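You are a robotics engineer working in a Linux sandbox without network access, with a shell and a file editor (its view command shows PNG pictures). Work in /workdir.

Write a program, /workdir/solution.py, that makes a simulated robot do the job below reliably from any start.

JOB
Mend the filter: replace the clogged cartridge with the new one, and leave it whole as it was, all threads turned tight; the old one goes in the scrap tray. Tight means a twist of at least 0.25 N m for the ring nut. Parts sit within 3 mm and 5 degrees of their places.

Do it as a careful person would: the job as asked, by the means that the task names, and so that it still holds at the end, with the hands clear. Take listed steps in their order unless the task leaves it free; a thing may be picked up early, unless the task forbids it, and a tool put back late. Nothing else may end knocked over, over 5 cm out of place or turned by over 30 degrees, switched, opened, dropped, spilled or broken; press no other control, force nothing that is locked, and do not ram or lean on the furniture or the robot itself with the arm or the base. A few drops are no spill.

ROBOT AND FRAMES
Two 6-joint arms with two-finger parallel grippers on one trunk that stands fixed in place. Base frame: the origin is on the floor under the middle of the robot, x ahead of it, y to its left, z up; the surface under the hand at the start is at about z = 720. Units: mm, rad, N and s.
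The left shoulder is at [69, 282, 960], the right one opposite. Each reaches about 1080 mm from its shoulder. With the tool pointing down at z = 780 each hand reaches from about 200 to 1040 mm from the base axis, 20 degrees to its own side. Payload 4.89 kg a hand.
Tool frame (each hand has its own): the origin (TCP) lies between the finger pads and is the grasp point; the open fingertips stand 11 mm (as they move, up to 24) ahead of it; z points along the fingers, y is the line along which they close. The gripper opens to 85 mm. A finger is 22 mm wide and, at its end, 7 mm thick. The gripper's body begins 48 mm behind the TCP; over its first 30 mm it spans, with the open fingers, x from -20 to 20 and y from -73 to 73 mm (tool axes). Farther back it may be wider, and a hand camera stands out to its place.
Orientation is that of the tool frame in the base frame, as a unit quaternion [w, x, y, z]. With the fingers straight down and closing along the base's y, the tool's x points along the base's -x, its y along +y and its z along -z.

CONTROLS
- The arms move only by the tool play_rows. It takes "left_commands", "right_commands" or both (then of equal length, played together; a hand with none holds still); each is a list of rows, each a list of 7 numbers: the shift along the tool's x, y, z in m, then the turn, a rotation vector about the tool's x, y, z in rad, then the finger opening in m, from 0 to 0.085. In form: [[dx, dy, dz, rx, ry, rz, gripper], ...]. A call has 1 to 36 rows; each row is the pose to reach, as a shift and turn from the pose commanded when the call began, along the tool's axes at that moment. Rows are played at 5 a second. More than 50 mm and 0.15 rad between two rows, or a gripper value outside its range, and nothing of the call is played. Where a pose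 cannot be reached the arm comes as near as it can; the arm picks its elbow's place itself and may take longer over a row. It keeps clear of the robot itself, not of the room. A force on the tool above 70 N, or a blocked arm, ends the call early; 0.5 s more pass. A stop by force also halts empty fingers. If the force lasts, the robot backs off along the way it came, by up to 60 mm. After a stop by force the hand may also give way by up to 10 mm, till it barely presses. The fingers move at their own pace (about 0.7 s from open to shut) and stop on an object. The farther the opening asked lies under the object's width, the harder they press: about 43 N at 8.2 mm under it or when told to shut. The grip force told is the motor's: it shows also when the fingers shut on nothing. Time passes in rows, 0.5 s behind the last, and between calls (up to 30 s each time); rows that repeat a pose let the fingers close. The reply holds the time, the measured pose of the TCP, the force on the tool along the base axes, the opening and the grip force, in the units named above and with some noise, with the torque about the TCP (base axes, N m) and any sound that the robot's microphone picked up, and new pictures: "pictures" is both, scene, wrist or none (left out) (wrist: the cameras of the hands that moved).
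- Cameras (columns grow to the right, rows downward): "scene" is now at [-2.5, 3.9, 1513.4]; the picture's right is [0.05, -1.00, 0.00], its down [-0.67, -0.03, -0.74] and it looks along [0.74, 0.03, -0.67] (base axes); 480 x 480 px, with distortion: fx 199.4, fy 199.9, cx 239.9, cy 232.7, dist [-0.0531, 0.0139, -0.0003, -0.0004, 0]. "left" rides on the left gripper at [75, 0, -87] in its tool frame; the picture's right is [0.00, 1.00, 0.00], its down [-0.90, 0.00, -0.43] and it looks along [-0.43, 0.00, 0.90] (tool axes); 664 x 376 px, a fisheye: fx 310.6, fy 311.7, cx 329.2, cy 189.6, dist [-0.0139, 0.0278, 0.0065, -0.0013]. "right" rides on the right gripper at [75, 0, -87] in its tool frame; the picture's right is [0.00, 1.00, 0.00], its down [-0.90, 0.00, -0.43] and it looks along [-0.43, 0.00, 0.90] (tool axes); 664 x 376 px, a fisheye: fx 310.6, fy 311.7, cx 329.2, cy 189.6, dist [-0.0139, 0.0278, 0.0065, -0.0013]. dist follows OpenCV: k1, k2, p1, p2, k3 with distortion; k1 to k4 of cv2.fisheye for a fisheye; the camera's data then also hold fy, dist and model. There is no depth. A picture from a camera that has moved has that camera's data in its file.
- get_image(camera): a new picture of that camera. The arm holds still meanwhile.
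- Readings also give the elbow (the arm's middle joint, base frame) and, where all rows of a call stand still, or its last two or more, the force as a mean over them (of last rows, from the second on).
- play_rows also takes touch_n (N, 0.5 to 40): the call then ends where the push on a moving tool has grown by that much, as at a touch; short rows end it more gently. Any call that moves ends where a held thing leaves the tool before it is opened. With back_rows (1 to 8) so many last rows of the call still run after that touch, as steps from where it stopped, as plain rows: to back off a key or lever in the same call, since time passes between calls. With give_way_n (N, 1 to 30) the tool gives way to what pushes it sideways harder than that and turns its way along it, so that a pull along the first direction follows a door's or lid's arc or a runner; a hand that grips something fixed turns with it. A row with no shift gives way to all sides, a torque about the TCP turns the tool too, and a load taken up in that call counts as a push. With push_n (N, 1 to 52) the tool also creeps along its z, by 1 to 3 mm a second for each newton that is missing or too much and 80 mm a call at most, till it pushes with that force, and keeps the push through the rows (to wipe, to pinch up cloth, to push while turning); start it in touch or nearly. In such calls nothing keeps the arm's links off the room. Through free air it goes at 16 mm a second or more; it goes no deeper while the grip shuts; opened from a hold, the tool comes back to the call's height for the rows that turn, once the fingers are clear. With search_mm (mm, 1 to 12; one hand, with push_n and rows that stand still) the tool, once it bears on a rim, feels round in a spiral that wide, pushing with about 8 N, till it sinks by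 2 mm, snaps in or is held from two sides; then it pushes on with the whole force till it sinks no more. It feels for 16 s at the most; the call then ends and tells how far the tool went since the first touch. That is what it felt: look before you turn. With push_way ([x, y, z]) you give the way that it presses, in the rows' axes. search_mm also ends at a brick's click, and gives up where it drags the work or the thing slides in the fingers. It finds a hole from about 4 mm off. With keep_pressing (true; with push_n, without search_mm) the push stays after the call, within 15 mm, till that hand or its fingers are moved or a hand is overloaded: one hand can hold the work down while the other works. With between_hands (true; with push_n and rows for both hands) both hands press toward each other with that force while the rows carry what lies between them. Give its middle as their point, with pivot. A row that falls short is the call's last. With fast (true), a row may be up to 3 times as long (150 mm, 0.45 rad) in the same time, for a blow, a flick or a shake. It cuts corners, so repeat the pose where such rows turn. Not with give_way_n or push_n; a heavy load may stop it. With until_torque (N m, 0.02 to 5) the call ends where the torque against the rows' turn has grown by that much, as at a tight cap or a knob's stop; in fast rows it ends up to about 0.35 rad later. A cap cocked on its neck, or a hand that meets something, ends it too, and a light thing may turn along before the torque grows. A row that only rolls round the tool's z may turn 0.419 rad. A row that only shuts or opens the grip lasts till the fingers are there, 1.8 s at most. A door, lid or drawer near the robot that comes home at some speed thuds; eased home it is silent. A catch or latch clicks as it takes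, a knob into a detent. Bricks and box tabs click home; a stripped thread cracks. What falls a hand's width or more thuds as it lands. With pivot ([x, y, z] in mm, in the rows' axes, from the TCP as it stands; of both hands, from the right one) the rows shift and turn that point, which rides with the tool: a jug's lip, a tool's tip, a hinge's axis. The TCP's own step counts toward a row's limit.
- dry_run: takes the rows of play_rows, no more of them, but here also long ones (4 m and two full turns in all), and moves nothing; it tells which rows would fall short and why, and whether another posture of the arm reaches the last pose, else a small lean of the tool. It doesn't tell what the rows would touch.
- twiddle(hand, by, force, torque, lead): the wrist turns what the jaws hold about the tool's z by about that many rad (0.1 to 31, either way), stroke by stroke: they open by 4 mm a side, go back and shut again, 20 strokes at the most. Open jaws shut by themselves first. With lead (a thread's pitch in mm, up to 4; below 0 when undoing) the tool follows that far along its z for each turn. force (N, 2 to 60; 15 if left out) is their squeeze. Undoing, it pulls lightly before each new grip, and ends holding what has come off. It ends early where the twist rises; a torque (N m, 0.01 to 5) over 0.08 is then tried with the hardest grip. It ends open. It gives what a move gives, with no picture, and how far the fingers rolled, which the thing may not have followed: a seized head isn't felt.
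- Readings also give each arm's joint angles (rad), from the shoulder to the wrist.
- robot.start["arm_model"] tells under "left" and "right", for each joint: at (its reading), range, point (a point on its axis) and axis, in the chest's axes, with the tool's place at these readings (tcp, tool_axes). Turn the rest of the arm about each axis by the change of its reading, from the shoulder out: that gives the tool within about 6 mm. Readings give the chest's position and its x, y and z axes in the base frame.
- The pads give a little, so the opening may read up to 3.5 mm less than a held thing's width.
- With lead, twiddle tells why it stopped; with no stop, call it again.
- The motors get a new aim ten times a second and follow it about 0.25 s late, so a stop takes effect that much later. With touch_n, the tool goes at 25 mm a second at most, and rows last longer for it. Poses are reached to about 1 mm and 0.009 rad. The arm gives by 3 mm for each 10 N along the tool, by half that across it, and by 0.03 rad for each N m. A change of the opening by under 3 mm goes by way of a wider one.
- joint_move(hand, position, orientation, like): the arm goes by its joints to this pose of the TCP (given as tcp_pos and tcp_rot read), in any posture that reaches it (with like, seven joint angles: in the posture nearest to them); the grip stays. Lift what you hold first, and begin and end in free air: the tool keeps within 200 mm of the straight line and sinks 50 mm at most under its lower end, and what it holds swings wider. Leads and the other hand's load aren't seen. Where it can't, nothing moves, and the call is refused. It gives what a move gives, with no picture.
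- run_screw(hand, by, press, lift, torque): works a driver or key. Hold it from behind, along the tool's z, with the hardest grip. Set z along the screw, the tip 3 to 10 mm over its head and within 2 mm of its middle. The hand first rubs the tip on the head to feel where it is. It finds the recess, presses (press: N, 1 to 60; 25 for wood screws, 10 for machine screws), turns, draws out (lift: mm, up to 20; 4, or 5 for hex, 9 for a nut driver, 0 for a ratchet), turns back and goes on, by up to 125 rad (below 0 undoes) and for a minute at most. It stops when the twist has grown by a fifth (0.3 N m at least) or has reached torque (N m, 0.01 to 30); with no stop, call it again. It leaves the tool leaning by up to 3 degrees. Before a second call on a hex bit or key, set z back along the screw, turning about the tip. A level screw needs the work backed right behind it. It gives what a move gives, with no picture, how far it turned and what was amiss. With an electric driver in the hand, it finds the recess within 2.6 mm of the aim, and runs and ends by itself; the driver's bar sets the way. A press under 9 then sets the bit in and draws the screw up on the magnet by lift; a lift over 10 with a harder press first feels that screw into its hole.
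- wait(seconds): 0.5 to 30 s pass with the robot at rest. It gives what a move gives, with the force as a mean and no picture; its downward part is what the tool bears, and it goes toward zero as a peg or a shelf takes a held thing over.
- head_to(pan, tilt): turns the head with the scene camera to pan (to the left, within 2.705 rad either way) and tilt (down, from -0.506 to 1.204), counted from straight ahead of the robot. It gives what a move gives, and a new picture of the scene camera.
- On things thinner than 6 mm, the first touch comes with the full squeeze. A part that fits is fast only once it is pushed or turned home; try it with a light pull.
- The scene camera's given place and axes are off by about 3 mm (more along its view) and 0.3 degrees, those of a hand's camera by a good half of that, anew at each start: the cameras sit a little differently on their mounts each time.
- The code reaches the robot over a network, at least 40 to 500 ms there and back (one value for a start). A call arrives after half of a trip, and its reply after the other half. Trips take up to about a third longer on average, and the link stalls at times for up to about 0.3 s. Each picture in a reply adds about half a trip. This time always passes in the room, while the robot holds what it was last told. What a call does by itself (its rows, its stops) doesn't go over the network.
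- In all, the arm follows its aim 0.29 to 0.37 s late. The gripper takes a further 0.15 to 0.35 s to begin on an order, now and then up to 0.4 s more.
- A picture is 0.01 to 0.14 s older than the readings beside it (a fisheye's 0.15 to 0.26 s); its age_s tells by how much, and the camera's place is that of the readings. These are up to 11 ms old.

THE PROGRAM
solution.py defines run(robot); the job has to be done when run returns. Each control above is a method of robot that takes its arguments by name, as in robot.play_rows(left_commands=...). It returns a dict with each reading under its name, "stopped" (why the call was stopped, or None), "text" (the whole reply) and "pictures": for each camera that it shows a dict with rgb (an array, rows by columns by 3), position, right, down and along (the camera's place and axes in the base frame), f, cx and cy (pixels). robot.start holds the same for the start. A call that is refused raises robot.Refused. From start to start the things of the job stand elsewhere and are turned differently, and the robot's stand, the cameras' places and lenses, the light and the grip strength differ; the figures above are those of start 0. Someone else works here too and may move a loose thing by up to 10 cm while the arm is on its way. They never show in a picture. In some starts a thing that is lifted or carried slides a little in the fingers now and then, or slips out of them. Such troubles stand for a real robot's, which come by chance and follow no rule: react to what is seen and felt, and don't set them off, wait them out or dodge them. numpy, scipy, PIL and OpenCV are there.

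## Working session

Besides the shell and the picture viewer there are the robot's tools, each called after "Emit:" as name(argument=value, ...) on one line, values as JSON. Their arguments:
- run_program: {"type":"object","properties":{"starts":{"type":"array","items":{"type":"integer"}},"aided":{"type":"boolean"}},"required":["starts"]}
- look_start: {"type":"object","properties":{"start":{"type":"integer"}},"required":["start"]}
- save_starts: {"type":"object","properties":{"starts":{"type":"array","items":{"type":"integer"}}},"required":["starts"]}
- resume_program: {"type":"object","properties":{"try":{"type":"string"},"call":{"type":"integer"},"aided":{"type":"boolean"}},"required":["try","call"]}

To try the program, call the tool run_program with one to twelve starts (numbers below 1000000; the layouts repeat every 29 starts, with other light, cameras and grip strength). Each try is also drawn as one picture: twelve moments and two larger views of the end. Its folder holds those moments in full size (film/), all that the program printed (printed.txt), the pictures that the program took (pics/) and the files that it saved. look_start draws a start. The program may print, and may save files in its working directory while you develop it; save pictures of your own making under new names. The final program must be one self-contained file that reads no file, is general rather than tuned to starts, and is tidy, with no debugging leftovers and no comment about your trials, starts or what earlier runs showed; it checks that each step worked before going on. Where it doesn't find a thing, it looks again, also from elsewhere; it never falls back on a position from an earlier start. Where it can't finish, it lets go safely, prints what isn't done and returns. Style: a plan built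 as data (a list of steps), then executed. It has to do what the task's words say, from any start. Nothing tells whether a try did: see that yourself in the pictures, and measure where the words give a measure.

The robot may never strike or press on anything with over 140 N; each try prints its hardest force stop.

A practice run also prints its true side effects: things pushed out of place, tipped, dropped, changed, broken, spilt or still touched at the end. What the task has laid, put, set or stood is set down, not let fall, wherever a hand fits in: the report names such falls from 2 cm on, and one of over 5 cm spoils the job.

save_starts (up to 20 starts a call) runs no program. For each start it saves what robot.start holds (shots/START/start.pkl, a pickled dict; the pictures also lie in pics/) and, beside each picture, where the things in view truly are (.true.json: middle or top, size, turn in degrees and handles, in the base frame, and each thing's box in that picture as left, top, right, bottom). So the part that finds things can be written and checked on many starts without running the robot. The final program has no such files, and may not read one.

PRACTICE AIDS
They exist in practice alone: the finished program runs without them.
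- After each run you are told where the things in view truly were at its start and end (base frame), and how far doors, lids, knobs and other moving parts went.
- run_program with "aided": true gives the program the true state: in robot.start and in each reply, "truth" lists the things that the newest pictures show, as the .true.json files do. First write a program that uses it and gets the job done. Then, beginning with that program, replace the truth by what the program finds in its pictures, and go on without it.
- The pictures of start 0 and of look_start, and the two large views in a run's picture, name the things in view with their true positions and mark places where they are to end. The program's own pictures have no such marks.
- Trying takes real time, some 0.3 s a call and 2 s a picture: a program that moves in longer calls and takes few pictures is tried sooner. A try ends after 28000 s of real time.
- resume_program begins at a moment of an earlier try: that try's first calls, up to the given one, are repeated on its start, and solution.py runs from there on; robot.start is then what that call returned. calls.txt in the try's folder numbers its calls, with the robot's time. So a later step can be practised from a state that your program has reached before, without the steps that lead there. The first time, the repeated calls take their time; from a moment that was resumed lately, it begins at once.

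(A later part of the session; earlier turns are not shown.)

Emit:
run_program(starts=[406,407,408,409,410,411,412,413,416,417,418,419])

```text
start 406: the program ran to its end; ended at 534 s after 179 calls; force stops 0; side effects: none; picture: runs/036_start406/film.png
truly, at the start (base frame, mm): filter dome middle [632.0, 35.0, 812.0], turned -90.0 degrees; new cartridge middle [445.0, 261.0, 754.0], turned -76.0 degrees; ring nut middle [632.0, 35.0, 769.0], turned -90.0 degrees; scrap tray top [557.0, -245.0, 724.0], turned -90.0 degrees; cartridge rack middle [527.0, 275.0, 732.0], turned -123.0 degrees; scrap tray middle [557.0, -245.0, 735.0], turned -90.0 degrees; filter leaflet middle [846.0, -59.0, 853.0], turned -83.0 degrees
truly, at the end (base frame, mm): filter dome middle [632.0, 35.0, 812.0], turned -91.0 degrees; new cartridge middle [632.0, 35.0, 801.0], turned -75.0 degrees; ring nut middle [632.0, 35.0, 769.0], turned -47.0 degrees; clogged cartridge middle [561.0, -248.0, 738.0], turned -91.0 degrees; scrap tray top [557.0, -245.0, 724.0], turned -90.0 degrees; brass stem middle [432.0, -450.0, 759.0], turned -90.0 degrees; brass stem middle [482.0, -450.0, 759.0], turned -90.0 degrees; brass stem middle [432.0, -500.0, 759.0], turned -90.0 degrees; brass stem middle [482.0, -500.0, 759.0], turned -90.0 degrees; brass stem middle [532.0, -450.0, 759.0], turned -90.0 degrees; brass stem middle [532.0, -500.0, 759.0], turned -90.0 degrees; stem rack middle [507.0, -475.0, 733.0], turned -90.0 degrees; air coupling middle [582.0, -450.0, 757.0], turned -90.0 degrees; exhaust silencer middle [582.0, -500.0, 758.0], turned -90.0 degrees; black hose plug middle [444.0, 569.0, 727.0], turned -146.0 degrees; blue hose plug middle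 [394.0, 569.0, 727.0], turned -146.0 degrees
The filter is mended.

start 407: the program ran to its end; ended at 602 s after 184 calls; force stops 0; side effects: none; picture: runs/036_start407/film.png
truly, at the start (base frame, mm): filter dome middle [632.0, 85.0, 812.0], turned -90.0 degrees; new cartridge middle [444.0, 285.0, 754.0], turned 171.0 degrees; ring nut middle [632.0, 85.0, 769.0], turned -90.0 degrees; scrap tray top [557.0, -195.0, 724.0], turned -90.0 degrees; scrap tray middle [557.0, -195.0, 735.0], turned -90.0 degrees; brass stem middle [532.0, -400.0, 759.0], turned -90.0 degrees; air coupling middle [582.0, -400.0, 757.0], turned -90.0 degrees; brass stem middle [482.0, -400.0, 759.0], turned -90.0 degrees; brass stem middle [432.0, -400.0, 759.0], turned -90.0 degrees; cartridge rack middle [461.0, 352.0, 732.0], turned -59.0 degrees; exhaust silencer middle [582.0, -450.0, 758.0], turned -90.0 degrees; brass stem middle [532.0, -450.0, 759.0], turned -90.0 degrees; brass stem middle [482.0, -450.0, 759.0], turned -90.0 degrees; stem rack middle [507.0, -425.0, 733.0], turned -90.0 degrees; brass stem middle [432.0, -450.0, 759.0], turned -90.0 degrees
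truly, at the end (base frame, mm): filter dome middle [632.0, 85.0, 812.0], turned -90.0 degrees; new cartridge middle [632.0, 85.0, 801.0], turned 170.0 degrees; ring nut middle [632.0, 85.0, 769.0], turned -47.0 degrees; clogged cartridge middle [566.0, -197.0, 738.0], turned -89.0 degrees; scrap tray top [557.0, -195.0, 724.0], turned -90.0 degrees; brass stem middle [432.0, -450.0, 759.0], turned -90.0 degrees; brass stem middle [432.0, -400.0, 759.0], turned -90.0 degrees; brass stem middle [482.0, -450.0, 759.0], turned -90.0 degrees; brass stem middle [482.0, -400.0, 759.0], turned -90.0 degrees; brass stem middle [532.0, -450.0, 759.0], turned -90.0 degrees; brass stem middle [532.0, -400.0, 759.0], turned -90.0 degrees; exhaust silencer middle [582.0, -450.0, 758.0], turned -90.0 degrees; stem rack middle [507.0, -425.0, 733.0], turned -90.0 degrees; cartridge rack middle [461.0, 352.0, 732.0], turned -59.0 degrees; air coupling middle [582.0, -400.0, 757.0], turned -90.0 degrees; black hose plug middle [444.0, 619.0, 727.0], turned -146.0 degrees
The filter is mended.

start 408: the program ran to its end; ended at 541 s after 174 calls; force stops 0; side effects: none; picture: runs/036_start408/film.png
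truly, at the start (base frame, mm): filter dome middle [632.0, 35.0, 812.0], turned -90.0 degrees; new cartridge middle [563.0, 387.0, 754.0], turned 131.0 degrees; ring nut middle [632.0, 35.0, 769.0], turned -90.0 degrees; scrap tray top [557.0, -245.0, 724.0], turned -90.0 degrees; cartridge rack middle [567.0, 305.0, 732.0], turned -90.0 degrees; scrap tray middle [557.0, -245.0, 735.0], turned -90.0 degrees; filter leaflet middle [838.0, 154.0, 853.0], turned -86.0 degrees; brass stem middle [532.0, -450.0, 759.0], turned -90.0 degrees; air coupling middle [582.0, -450.0, 757.0], turned -90.0 degrees; brass stem middle [482.0, -450.0, 759.0], turned -90.0 degrees; yellow lead plug middle [494.0, 569.0, 727.0], turned -146.0 degrees
truly, at the end (base frame, mm): filter dome middle [632.0, 35.0, 812.0], turned -90.0 degrees; new cartridge middle [632.0, 35.0, 801.0], turned 131.0 degrees; ring nut middle [632.0, 35.0, 769.0], turned -59.0 degrees; clogged cartridge middle [564.0, -251.0, 738.0], turned -89.0 degrees; scrap tray top [557.0, -245.0, 724.0], turned -90.0 degrees; brass stem middle [432.0, -450.0, 759.0], turned -90.0 degrees; brass stem middle [482.0, -450.0, 759.0], turned -90.0 degrees; brass stem middle [432.0, -500.0, 759.0], turned -90.0 degrees; brass stem middle [482.0, -500.0, 759.0], turned -90.0 degrees; brass stem middle [532.0, -450.0, 759.0], turned -90.0 degrees; brass stem middle [532.0, -500.0, 759.0], turned -90.0 degrees; air coupling middle [582.0, -450.0, 757.0], turned -90.0 degrees; stem rack middle [507.0, -475.0, 733.0], turned -90.0 degrees; exhaust silencer middle [582.0, -500.0, 758.0], turned -90.0 degrees; black hose plug middle [444.0, 569.0, 727.0], turned -146.0 degrees; blue hose plug middle [394.0, 569.0, 727.0],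 turned -146.0 degrees
The filter is mended.

start 409: the program ran to its end; ended at 594 s after 179 calls; force stops 0; side effects: none; picture: runs/036_start409/film.png
truly, at the start (base frame, mm): filter dome middle [632.0, 85.0, 812.0], turned -90.0 degrees; new cartridge middle [692.0, 206.0, 754.0], turned -10.0 degrees; ring nut middle [632.0, 85.0, 769.0], turned -90.0 degrees; scrap tray top [557.0, -195.0, 724.0], turned -90.0 degrees; cartridge rack middle [567.0, 355.0, 732.0], turned -90.0 degrees; scrap tray middle [557.0, -195.0, 735.0], turned -90.0 degrees; yellow lead plug middle [494.0, 619.0, 727.0], turned -146.0 degrees
truly, at the end (base frame, mm): filter dome middle [632.0, 85.0, 812.0], turned -90.0 degrees; new cartridge middle [632.0, 85.0, 801.0], turned -10.0 degrees; ring nut middle [632.0, 85.0, 770.0], turned -40.0 degrees; clogged cartridge middle [560.0, -195.0, 738.0], turned -91.0 degrees; scrap tray top [557.0, -195.0, 724.0], turned -90.0 degrees; brass stem middle [432.0, -450.0, 759.0], turned -90.0 degrees; brass stem middle [432.0, -400.0, 759.0], turned -90.0 degrees; brass stem middle [482.0, -450.0, 759.0], turned -90.0 degrees; brass stem middle [482.0, -400.0, 759.0], turned -90.0 degrees; brass stem middle [532.0, -450.0, 759.0], turned -90.0 degrees; brass stem middle [532.0, -400.0, 759.0], turned -90.0 degrees; exhaust silencer middle [582.0, -450.0, 758.0], turned -90.0 degrees; stem rack middle [507.0, -425.0, 733.0], turned -90.0 degrees; air coupling middle [582.0, -400.0, 757.0], turned -90.0 degrees; cartridge rack middle [567.0, 355.0, 732.0], turned -90.0 degrees; black hose plug middle [444.0, 619.0, 727.0], turned -146.0 degrees
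The filter is mended.

start 410: the program ran to its end; ended at 581 s after 184 calls; force stops 0; side effects: none; picture: runs/036_start410/film.png
truly, at the start (base frame, mm): filter dome middle [632.0, 85.0, 812.0], turned -90.0 degrees; new cartridge middle [485.0, 425.0, 754.0], turned -165.0 degrees; ring nut middle [632.0, 85.0, 769.0], turned -90.0 degrees; scrap tray top [557.0, -195.0, 724.0], turned -90.0 degrees; scrap tray middle [557.0, -195.0, 735.0], turned -90.0 degrees; cartridge rack middle [567.0, 355.0, 732.0], turned -90.0 degrees; air coupling middle [582.0, -400.0, 757.0], turned -90.0 degrees; brass stem middle [532.0, -400.0, 759.0], turned -90.0 degrees
truly, at the end (base frame, mm): filter dome middle [632.0, 85.0, 812.0], turned -89.0 degrees; new cartridge middle [632.0, 85.0, 801.0], turned -165.0 degrees; ring nut middle [632.0, 85.0, 769.0], turned 10.0 degrees; clogged cartridge middle [559.0, -197.0, 738.0], turned -90.0 degrees; scrap tray top [557.0, -195.0, 724.0], turned -90.0 degrees; brass stem middle [432.0, -450.0, 759.0], turned -90.0 degrees; brass stem middle [432.0, -400.0, 759.0], turned -90.0 degrees; brass stem middle [482.0, -450.0, 759.0], turned -90.0 degrees; brass stem middle [482.0, -400.0, 759.0], turned -90.0 degrees; brass stem middle [532.0, -450.0, 759.0], turned -90.0 degrees; brass stem middle [532.0, -400.0, 759.0], turned -90.0 degrees; exhaust silencer middle [582.0, -450.0, 758.0], turned -90.0 degrees; stem rack middle [507.0, -425.0, 733.0], turned -90.0 degrees; air coupling middle [582.0, -400.0, 757.0], turned -90.0 degrees; cartridge rack middle [567.0, 355.0, 732.0], turned -90.0 degrees; black hose plug middle [444.0, 619.0, 727.0], turned -146.0 degrees
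The filter is mended.

start 411: the program ran to its end; ended at 537 s after 177 calls; force stops 0; side effects: none; picture: runs/036_start411/film.png
truly, at the start (base frame, mm): filter dome middle [632.0, 35.0, 812.0], turned -90.0 degrees; new cartridge middle [610.0, 208.0, 754.0], turned 90.0 degrees; ring nut middle [632.0, 35.0, 769.0], turned -90.0 degrees; scrap tray top [557.0, -245.0, 724.0], turned -90.0 degrees; cartridge rack middle [567.0, 305.0, 732.0], turned -90.0 degrees; filter leaflet middle [794.0, -68.0, 853.0], turned -96.0 degrees; scrap tray middle [557.0, -245.0, 735.0], turned -90.0 degrees; air coupling middle [582.0, -450.0, 757.0], turned -90.0 degrees; brass stem middle [532.0, -450.0, 759.0], turned -90.0 degrees; exhaust silencer middle [582.0, -500.0, 758.0], turned -90.0 degrees; brass stem middle [482.0, -450.0, 759.0], turned -90.0 degrees; brass stem middle [532.0, -500.0, 759.0], turned -90.0 degrees; yellow lead plug middle [494.0, 569.0, 727.0], turned -146.0 degrees; brass stem middle [432.0, -450.0, 759.0], turned -90.0 degrees; stem rack middle [507.0, -475.0, 733.0], turned -90.0 degrees; brass stem middle [482.0, -500.0, 759.0], turned -90.0 degrees
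truly, at the end (base frame, mm): filter dome middle [632.0, 35.0, 812.0], turned -90.0 degrees; new cartridge middle [632.0, 35.0, 801.0], turned 90.0 degrees; ring nut middle [632.0, 35.0, 770.0], turned -42.0 degrees; clogged cartridge middle [562.0, -245.0, 738.0], turned -90.0 degrees; scrap tray top [557.0, -245.0, 724.0], turned -90.0 degrees; brass stem middle [432.0, -450.0, 759.0], turned -90.0 degrees; brass stem middle [482.0, -450.0, 759.0], turned -90.0 degrees; brass stem middle [432.0, -500.0, 759.0], turned -90.0 degrees; brass stem middle [482.0, -500.0, 759.0], turned -90.0 degrees; brass stem middle [532.0, -450.0, 759.0], turned -90.0 degrees; brass stem middle [532.0, -500.0, 759.0], turned -90.0 degrees; air coupling middle [582.0, -450.0, 757.0], turned -90.0 degrees; stem rack middle [507.0, -475.0, 733.0], turned -90.0 degrees; exhaust silencer middle [582.0, -500.0, 758.0], turned -90.0 degrees; black hose plug middle [444.0, 569.0, 727.0], turned -146.0 degrees; blue hose plug middle [394.0, 569.0, 727.0], turned -146.0 degrees
The filter is mended.

start 412: the program ran to its end; ended at 628 s after 172 calls; force stops 0; side effects: none; picture: runs/036_start412/film.png
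truly, at the start (base frame, mm): filter dome middle [632.0, 85.0, 812.0], turned -90.0 degrees; new cartridge middle [479.0, 370.0, 754.0], turned -158.0 degrees; ring nut middle [632.0, 85.0, 769.0], turned -90.0 degrees; scrap tray top [557.0, -195.0, 724.0], turned -90.0 degrees; cartridge rack middle [567.0, 355.0, 732.0], turned -90.0 degrees; scrap tray middle [557.0, -195.0, 735.0], turned -90.0 degrees; yellow lead plug middle [494.0, 619.0, 727.0], turned -146.0 degrees
truly, at the end (base frame, mm): filter dome middle [632.0, 85.0, 812.0], turned -89.0 degrees; new cartridge middle [632.0, 86.0, 801.0], turned -161.0 degrees; ring nut middle [632.0, 85.0, 769.0], turned -47.0 degrees; clogged cartridge middle [558.0, -195.0, 738.0], turned -90.0 degrees; scrap tray top [557.0, -195.0, 724.0], turned -90.0 degrees; brass stem middle [432.0, -450.0, 759.0], turned -90.0 degrees; brass stem middle [432.0, -400.0, 759.0], turned -90.0 degrees; brass stem middle [482.0, -450.0, 759.0], turned -90.0 degrees; brass stem middle [482.0, -400.0, 759.0], turned -90.0 degrees; brass stem middle [532.0, -450.0, 759.0], turned -90.0 degrees; brass stem middle [532.0, -400.0, 759.0], turned -90.0 degrees; exhaust silencer middle [582.0, -450.0, 758.0], turned -90.0 degrees; stem rack middle [507.0, -425.0, 733.0], turned -90.0 degrees; air coupling middle [582.0, -400.0, 757.0], turned -90.0 degrees; cartridge rack middle [567.0, 355.0, 732.0], turned -90.0 degrees; black hose plug middle [444.0, 619.0, 727.0], turned -146.0 degrees
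The filter is mended.

start 413: the program ran to its end; ended at 607 s after 182 calls; force stops 0; side effects: none; picture: runs/036_start413/film.png
truly, at the start (base frame, mm): filter dome middle [632.0, -15.0, 812.0], turned -90.0 degrees; new cartridge middle [566.0, 343.0, 754.0], turned 101.0 degrees; ring nut middle [632.0, -15.0, 769.0], turned -90.0 degrees; scrap tray top [557.0, -295.0, 724.0], turned -90.0 degrees; scrap tray middle [557.0, -295.0, 735.0], turned -90.0 degrees; air coupling middle [582.0, -500.0, 757.0], turned -90.0 degrees; cartridge rack middle [567.0, 255.0, 732.0], turned -90.0 degrees; brass stem middle [532.0, -500.0, 759.0], turned -90.0 degrees; exhaust silencer middle [582.0, -550.0, 758.0], turned -90.0 degrees; brass stem middle [482.0, -500.0, 759.0], turned -90.0 degrees; brass stem middle [532.0, -550.0, 759.0], turned -90.0 degrees; brass stem middle [482.0, -550.0, 759.0], turned -90.0 degrees; brass stem middle [432.0, -500.0, 759.0], turned -90.0 degrees; stem rack middle [507.0, -525.0, 733.0], turned -90.0 degrees
truly, at the end (base frame, mm): filter dome middle [632.0, -15.0, 812.0], turned -89.0 degrees; new cartridge middle [632.0, -15.0, 801.0], turned 102.0 degrees; ring nut middle [632.0, -15.0, 769.0], turned -56.0 degrees; clogged cartridge middle [562.0, -298.0, 738.0], turned -90.0 degrees; scrap tray top [557.0, -295.0, 724.0], turned -90.0 degrees; brass stem middle [432.0, -500.0, 759.0], turned -90.0 degrees; brass stem middle [482.0, -500.0, 759.0], turned -90.0 degrees; brass stem middle [432.0, -550.0, 759.0], turned -90.0 degrees; brass stem middle [532.0, -500.0, 759.0], turned -90.0 degrees; brass stem middle [482.0, -550.0, 759.0], turned -90.0 degrees; black hose plug middle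 [444.0, 519.0, 727.0], turned -146.0 degrees; blue hose plug middle [394.0, 519.0, 727.0], turned -146.0 degrees; brass stem middle [532.0, -550.0, 759.0], turned -90.0 degrees; yellow lead plug middle [494.0, 519.0, 727.0], turned -146.0 degrees; air coupling middle [582.0, -500.0, 757.0], turned -90.0 degrees; stem rack middle [507.0, -525.0, 733.0], turned -90.0 degrees
The filter is mended.

start 416: the program ran to its end; ended at 543 s after 176 calls; force stops 0; side effects: none; picture: runs/036_start416/film.png
truly, at the start (base frame, mm): filter dome middle [632.0, 35.0, 812.0], turned -90.0 degrees; new cartridge middle [674.0, 177.0, 754.0], turned -97.0 degrees; ring nut middle [632.0, 35.0, 769.0], turned -90.0 degrees; scrap tray top [557.0, -245.0, 724.0], turned -90.0 degrees; cartridge rack middle [567.0, 305.0, 732.0], turned -90.0 degrees; scrap tray middle [557.0, -245.0, 735.0], turned -90.0 degrees; brass stem middle [532.0, -450.0, 759.0], turned -90.0 degrees; air coupling middle [582.0, -450.0, 757.0], turned -90.0 degrees; brass stem middle [482.0, -450.0, 759.0], turned -90.0 degrees; brass stem middle [432.0, -450.0, 759.0], turned -90.0 degrees; exhaust silencer middle [582.0, -500.0, 758.0], turned -90.0 degrees; brass stem middle [532.0, -500.0, 759.0], turned -90.0 degrees; brass stem middle [482.0, -500.0, 759.0], turned -90.0 degrees; stem rack middle [507.0, -475.0, 733.0], turned -90.0 degrees; yellow lead plug middle [494.0, 569.0, 727.0], turned -146.0 degrees; filter leaflet middle [875.0, 5.0, 853.0], turned -90.0 degrees
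truly, at the end (base frame, mm): filter dome middle [632.0, 35.0, 812.0], turned -90.0 degrees; new cartridge middle [632.0, 35.0, 801.0], turned -98.0 degrees; ring nut middle [632.0, 35.0, 769.0], turned -55.0 degrees; clogged cartridge middle [561.0, -247.0, 738.0], turned -90.0 degrees; scrap tray top [556.0, -245.0, 724.0], turned -90.0 degrees; brass stem middle [432.0, -450.0, 759.0], turned -90.0 degrees; brass stem middle [482.0, -450.0, 759.0], turned -90.0 degrees; brass stem middle [432.0, -500.0, 759.0], turned -90.0 degrees; brass stem middle [482.0, -500.0, 759.0], turned -90.0 degrees; brass stem middle [532.0, -450.0, 759.0], turned -90.0 degrees; brass stem middle [532.0, -500.0, 759.0], turned -90.0 degrees; air coupling middle [582.0, -450.0, 757.0], turned -90.0 degrees; stem rack middle [507.0, -475.0, 733.0], turned -90.0 degrees; exhaust silencer middle [582.0, -500.0, 758.0], turned -90.0 degrees; black hose plug middle [444.0, 569.0, 727.0], turned -146.0 degrees; blue hose plug middle [394.0, 569.0, 727.0], turned -146.0 degrees
The filter is mended.

start 417: the program ran to its end; ended at 533 s after 180 calls; force stops 0; side effects: none; picture: runs/036_start417/film.png
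truly, at the start (base frame, mm): filter dome middle [632.0, 35.0, 812.0], turned -90.0 degrees; new cartridge middle [580.0, 139.0, 754.0], turned -177.0 degrees; ring nut middle [632.0, 35.0, 769.0], turned -90.0 degrees; scrap tray top [557.0, -245.0, 724.0], turned -90.0 degrees; scrap tray middle [557.0, -245.0, 735.0], turned -90.0 degrees; filter leaflet middle [815.0, -3.0, 853.0], turned -97.0 degrees; cartridge rack middle [567.0, 305.0, 732.0], turned -90.0 degrees; air coupling middle [582.0, -450.0, 757.0], turned -90.0 degrees; brass stem middle [532.0, -450.0, 759.0], turned -90.0 degrees; brass stem middle [482.0, -450.0, 759.0], turned -90.0 degrees; exhaust silencer middle [582.0, -500.0, 758.0], turned -90.0 degrees; brass stem middle [432.0, -450.0, 759.0], turned -90.0 degrees; brass stem middle [532.0, -500.0, 759.0], turned -90.0 degrees; stem rack middle [507.0, -475.0, 733.0], turned -90.0 degrees; brass stem middle [482.0, -500.0, 759.0], turned -90.0 degrees
truly, at the end (base frame, mm): filter dome middle [632.0, 35.0, 812.0], turned -90.0 degrees; new cartridge middle [632.0, 35.0, 801.0], turned -177.0 degrees; ring nut middle [632.0, 35.0, 769.0], turned -59.0 degrees; clogged cartridge middle [561.0, -250.0, 738.0], turned -90.0 degrees; scrap tray top [557.0, -245.0, 724.0], turned -90.0 degrees; brass stem middle [432.0, -450.0, 759.0], turned -90.0 degrees; brass stem middle [482.0, -450.0, 759.0], turned -90.0 degrees; brass stem middle [432.0, -500.0, 759.0], turned -90.0 degrees; brass stem middle [482.0, -500.0, 759.0], turned -90.0 degrees; brass stem middle [532.0, -450.0, 759.0], turned -90.0 degrees; brass stem middle [532.0, -500.0, 759.0], turned -90.0 degrees; air coupling middle [582.0, -450.0, 757.0], turned -90.0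 degrees; stem rack middle [507.0, -475.0, 733.0], turned -90.0 degrees; exhaust silencer middle [582.0, -500.0, 758.0], turned -90.0 degrees; black hose plug middle [444.0, 569.0, 727.0], turned -146.0 degrees; blue hose plug middle [394.0, 569.0, 727.0], turned -146.0 degrees
The filter is mended.

start 418: the program ran to its end; ended at 576 s after 177 calls; force stops 0; side effects: none; picture: runs/036_start418/film.png
truly, at the start (base frame, mm): filter dome middle [632.0, -15.0, 812.0], turned -90.0 degrees; new cartridge middle [604.0, 182.0, 754.0], turned 8.0 degrees; ring nut middle [632.0, -15.0, 769.0], turned -90.0 degrees; scrap tray top [557.0, -295.0, 724.0], turned -90.0 degrees; scrap tray middle [557.0, -295.0, 735.0], turned -90.0 degrees; cartridge rack middle [567.0, 255.0, 732.0], turned -90.0 degrees; air coupling middle [582.0, -500.0, 757.0], turned -90.0 degrees; filter leaflet middle [813.0, -35.0, 853.0], turned -85.0 degrees; brass stem middle [532.0, -500.0, 759.0], turned -90.0 degrees; brass stem middle [482.0, -500.0, 759.0], turned -90.0 degrees
truly, at the end (base frame, mm): filter dome middle [632.0, -15.0, 812.0], turned -90.0 degrees; new cartridge middle [632.0, -15.0, 801.0], turned 9.0 degrees; ring nut middle [632.0, -15.0, 769.0], turned -57.0 degrees; clogged cartridge middle [562.0, -294.0, 738.0], turned -90.0 degrees; scrap tray top [557.0, -295.0, 724.0], turned -90.0 degrees; brass stem middle [432.0, -500.0, 759.0], turned -90.0 degrees; brass stem middle [482.0, -500.0, 759.0], turned -90.0 degrees; brass stem middle [432.0, -550.0, 759.0], turned -90.0 degrees; brass stem middle [532.0, -500.0, 759.0], turned -90.0 degrees; brass stem middle [482.0, -550.0, 759.0], turned -90.0 degrees; black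 hose plug middle [444.0, 519.0, 727.0], turned -146.0 degrees; brass stem middle [532.0, -550.0, 759.0], turned -90.0 degrees; blue hose plug middle [394.0, 519.0, 727.0], turned -146.0 degrees; yellow lead plug middle [494.0, 519.0, 727.0], turned -146.0 degrees; air coupling middle [582.0, -500.0, 757.0], turned -90.0 degrees; stem rack middle [507.0, -525.0, 733.0], turned -90.0 degrees
The filter is mended.

start 419: the program ran to its end; ended at 574 s after 202 calls; force stops 0; side effects: none; picture: runs/036_start419/film.png
truly, at the start (base frame, mm): filter dome middle [632.0, 35.0, 812.0], turned -90.0 degrees; new cartridge middle [451.0, 261.0, 754.0], turned 90.0 degrees; ring nut middle [632.0, 35.0, 769.0], turned -90.0 degrees; scrap tray top [557.0, -245.0, 724.0], turned -90.0 degrees; cartridge rack middle [567.0, 305.0, 732.0], turned -90.0 degrees; scrap tray middle [557.0, -245.0, 735.0], turned -90.0 degrees; yellow lead plug middle [494.0, 569.0, 727.0], turned -146.0 degrees; black hose plug middle [444.0, 569.0, 727.0], turned -146.0 degrees; brass stem middle [532.0, -450.0, 759.0], turned -90.0 degrees; brass stem middle [482.0, -450.0, 759.0], turned -90.0 degrees; air coupling middle [582.0, -450.0, 757.0], turned -90.0 degrees; brass stem middle [432.0, -450.0, 759.0], turned -90.0 degrees; blue hose plug middle [394.0, 569.0, 727.0], turned -146.0 degrees
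truly, at the end (base frame, mm): filter dome middle [632.0, 35.0, 812.0], turned -90.0 degrees; new cartridge middle [632.0, 35.0, 801.0], turned 98.0 degrees; ring nut middle [632.0, 35.0, 769.0], turned -44.0 degrees; clogged cartridge middle [568.0, -234.0, 738.0], turned -90.0 degrees; scrap tray top [557.0, -245.0, 724.0], turned -90.0 degrees; brass stem middle [432.0, -450.0, 759.0], turned -90.0 degrees; brass stem middle [482.0, -450.0, 759.0], turned -90.0 degrees; brass stem middle [432.0, -500.0, 759.0], turned -90.0 degrees; brass stem middle [482.0, -500.0, 759.0], turned -90.0 degrees; brass stem middle [532.0, -450.0, 759.0], turned -90.0 degrees; brass stem middle [532.0, -500.0, 759.0], turned -90.0 degrees; air coupling middle [582.0, -450.0, 757.0], turned -90.0 degrees; stem rack middle [507.0, -475.0, 733.0], turned -90.0 degrees; exhaust silencer middle [582.0, -500.0, 758.0], turned -90.0 degrees; black hose plug middle [444.0, 569.0, 727.0], turned -146.0 degrees; blue hose plug middle [394.0, 569.0, 727.0], turned -146.0 degrees
put the dome and the nut back: the dome with its ring nut slipped from the fingers
The filter is mended.
```

View /workdir/runs/036_start419/film.png

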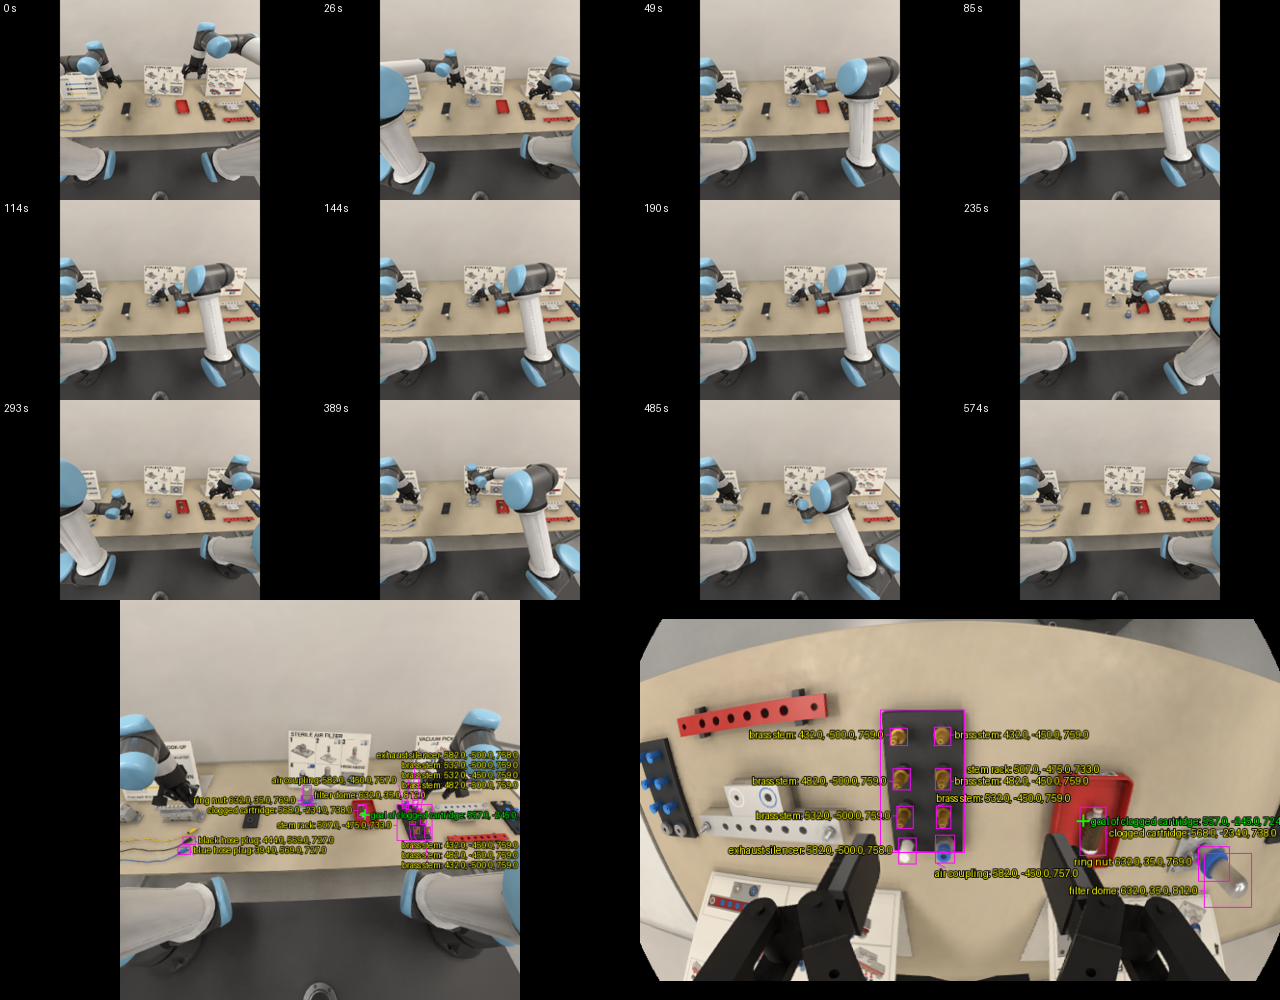

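```bash
cd /workdir; ls runs/036_start419; tail -c 1500 runs/036_start419/calls.txt
```

```text
calls.txt
film
film.png
pics
printed.txt
solution.py
ows
135 383.2 s play_rows
136 386.1 s play_rows
137 388.6 s play_rows
138 389.6 s play_rows
139 390.7 s play_rows
140 397.6 s play_rows
141 399.0 s play_rows
142 400.3 s play_rows
143 403.4 s play_rows
144 404.4 s play_rows
145 405.5 s play_rows
146 407.1 s play_rows
147 409.6 s play_rows
148 411.7 s play_rows
149 417.5 s play_rows
150 419.2 s play_rows
151 421.2 s play_rows
152 422.9 s play_rows
153 426.5 s play_rows
154 430.0 s play_rows
155 433.4 s play_rows
156 437.3 s play_rows
157 441.0 s play_rows
158 444.9 s play_rows
159 448.3 s play_rows
160 452.2 s play_rows
161 455.7 s play_rows
162 459.6 s play_rows
163 463.0 s play_rows
164 466.5 s play_rows
165 470.2 s play_rows
166 474.0 s play_rows
167 477.5 s play_rows
168 481.4 s play_rows
169 485.1 s play_rows
170 488.9 s play_rows
171 492.6 s play_rows
172 496.5 s play_rows
173 500.1 s play_rows
174 504.2 s play_rows
175 507.7 s play_rows
176 511.3 s play_rows
177 515.0 s play_rows
178 518.4 s play_rows
179 522.1 s play_rows
180 525.6 s play_rows
181 529.0 s play_rows
182 532.7 s play_rows
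183 536.6 s play_rows
184 540.2 s play_rows
185 545.7 s play_rows
186 549.6 s play_rows
187 551.8 s play_rows
188 553.5 s play_rows
189 555.1 s play_rows
190 556.2 s play_rows
191 557.3 s play_rows
192 558.5 s play_rows
193 559.6 s play_rows
194 560.6 s play_rows
195 561.7 s play_rows
196 562.8 s play_rows
197 563.8 s play_rows
198 564.9 s play_rows
199 566.1 s play_rows
200 567.2 s play_rows
201 569.8 s play_rows
202 574.1 s play_rows
```

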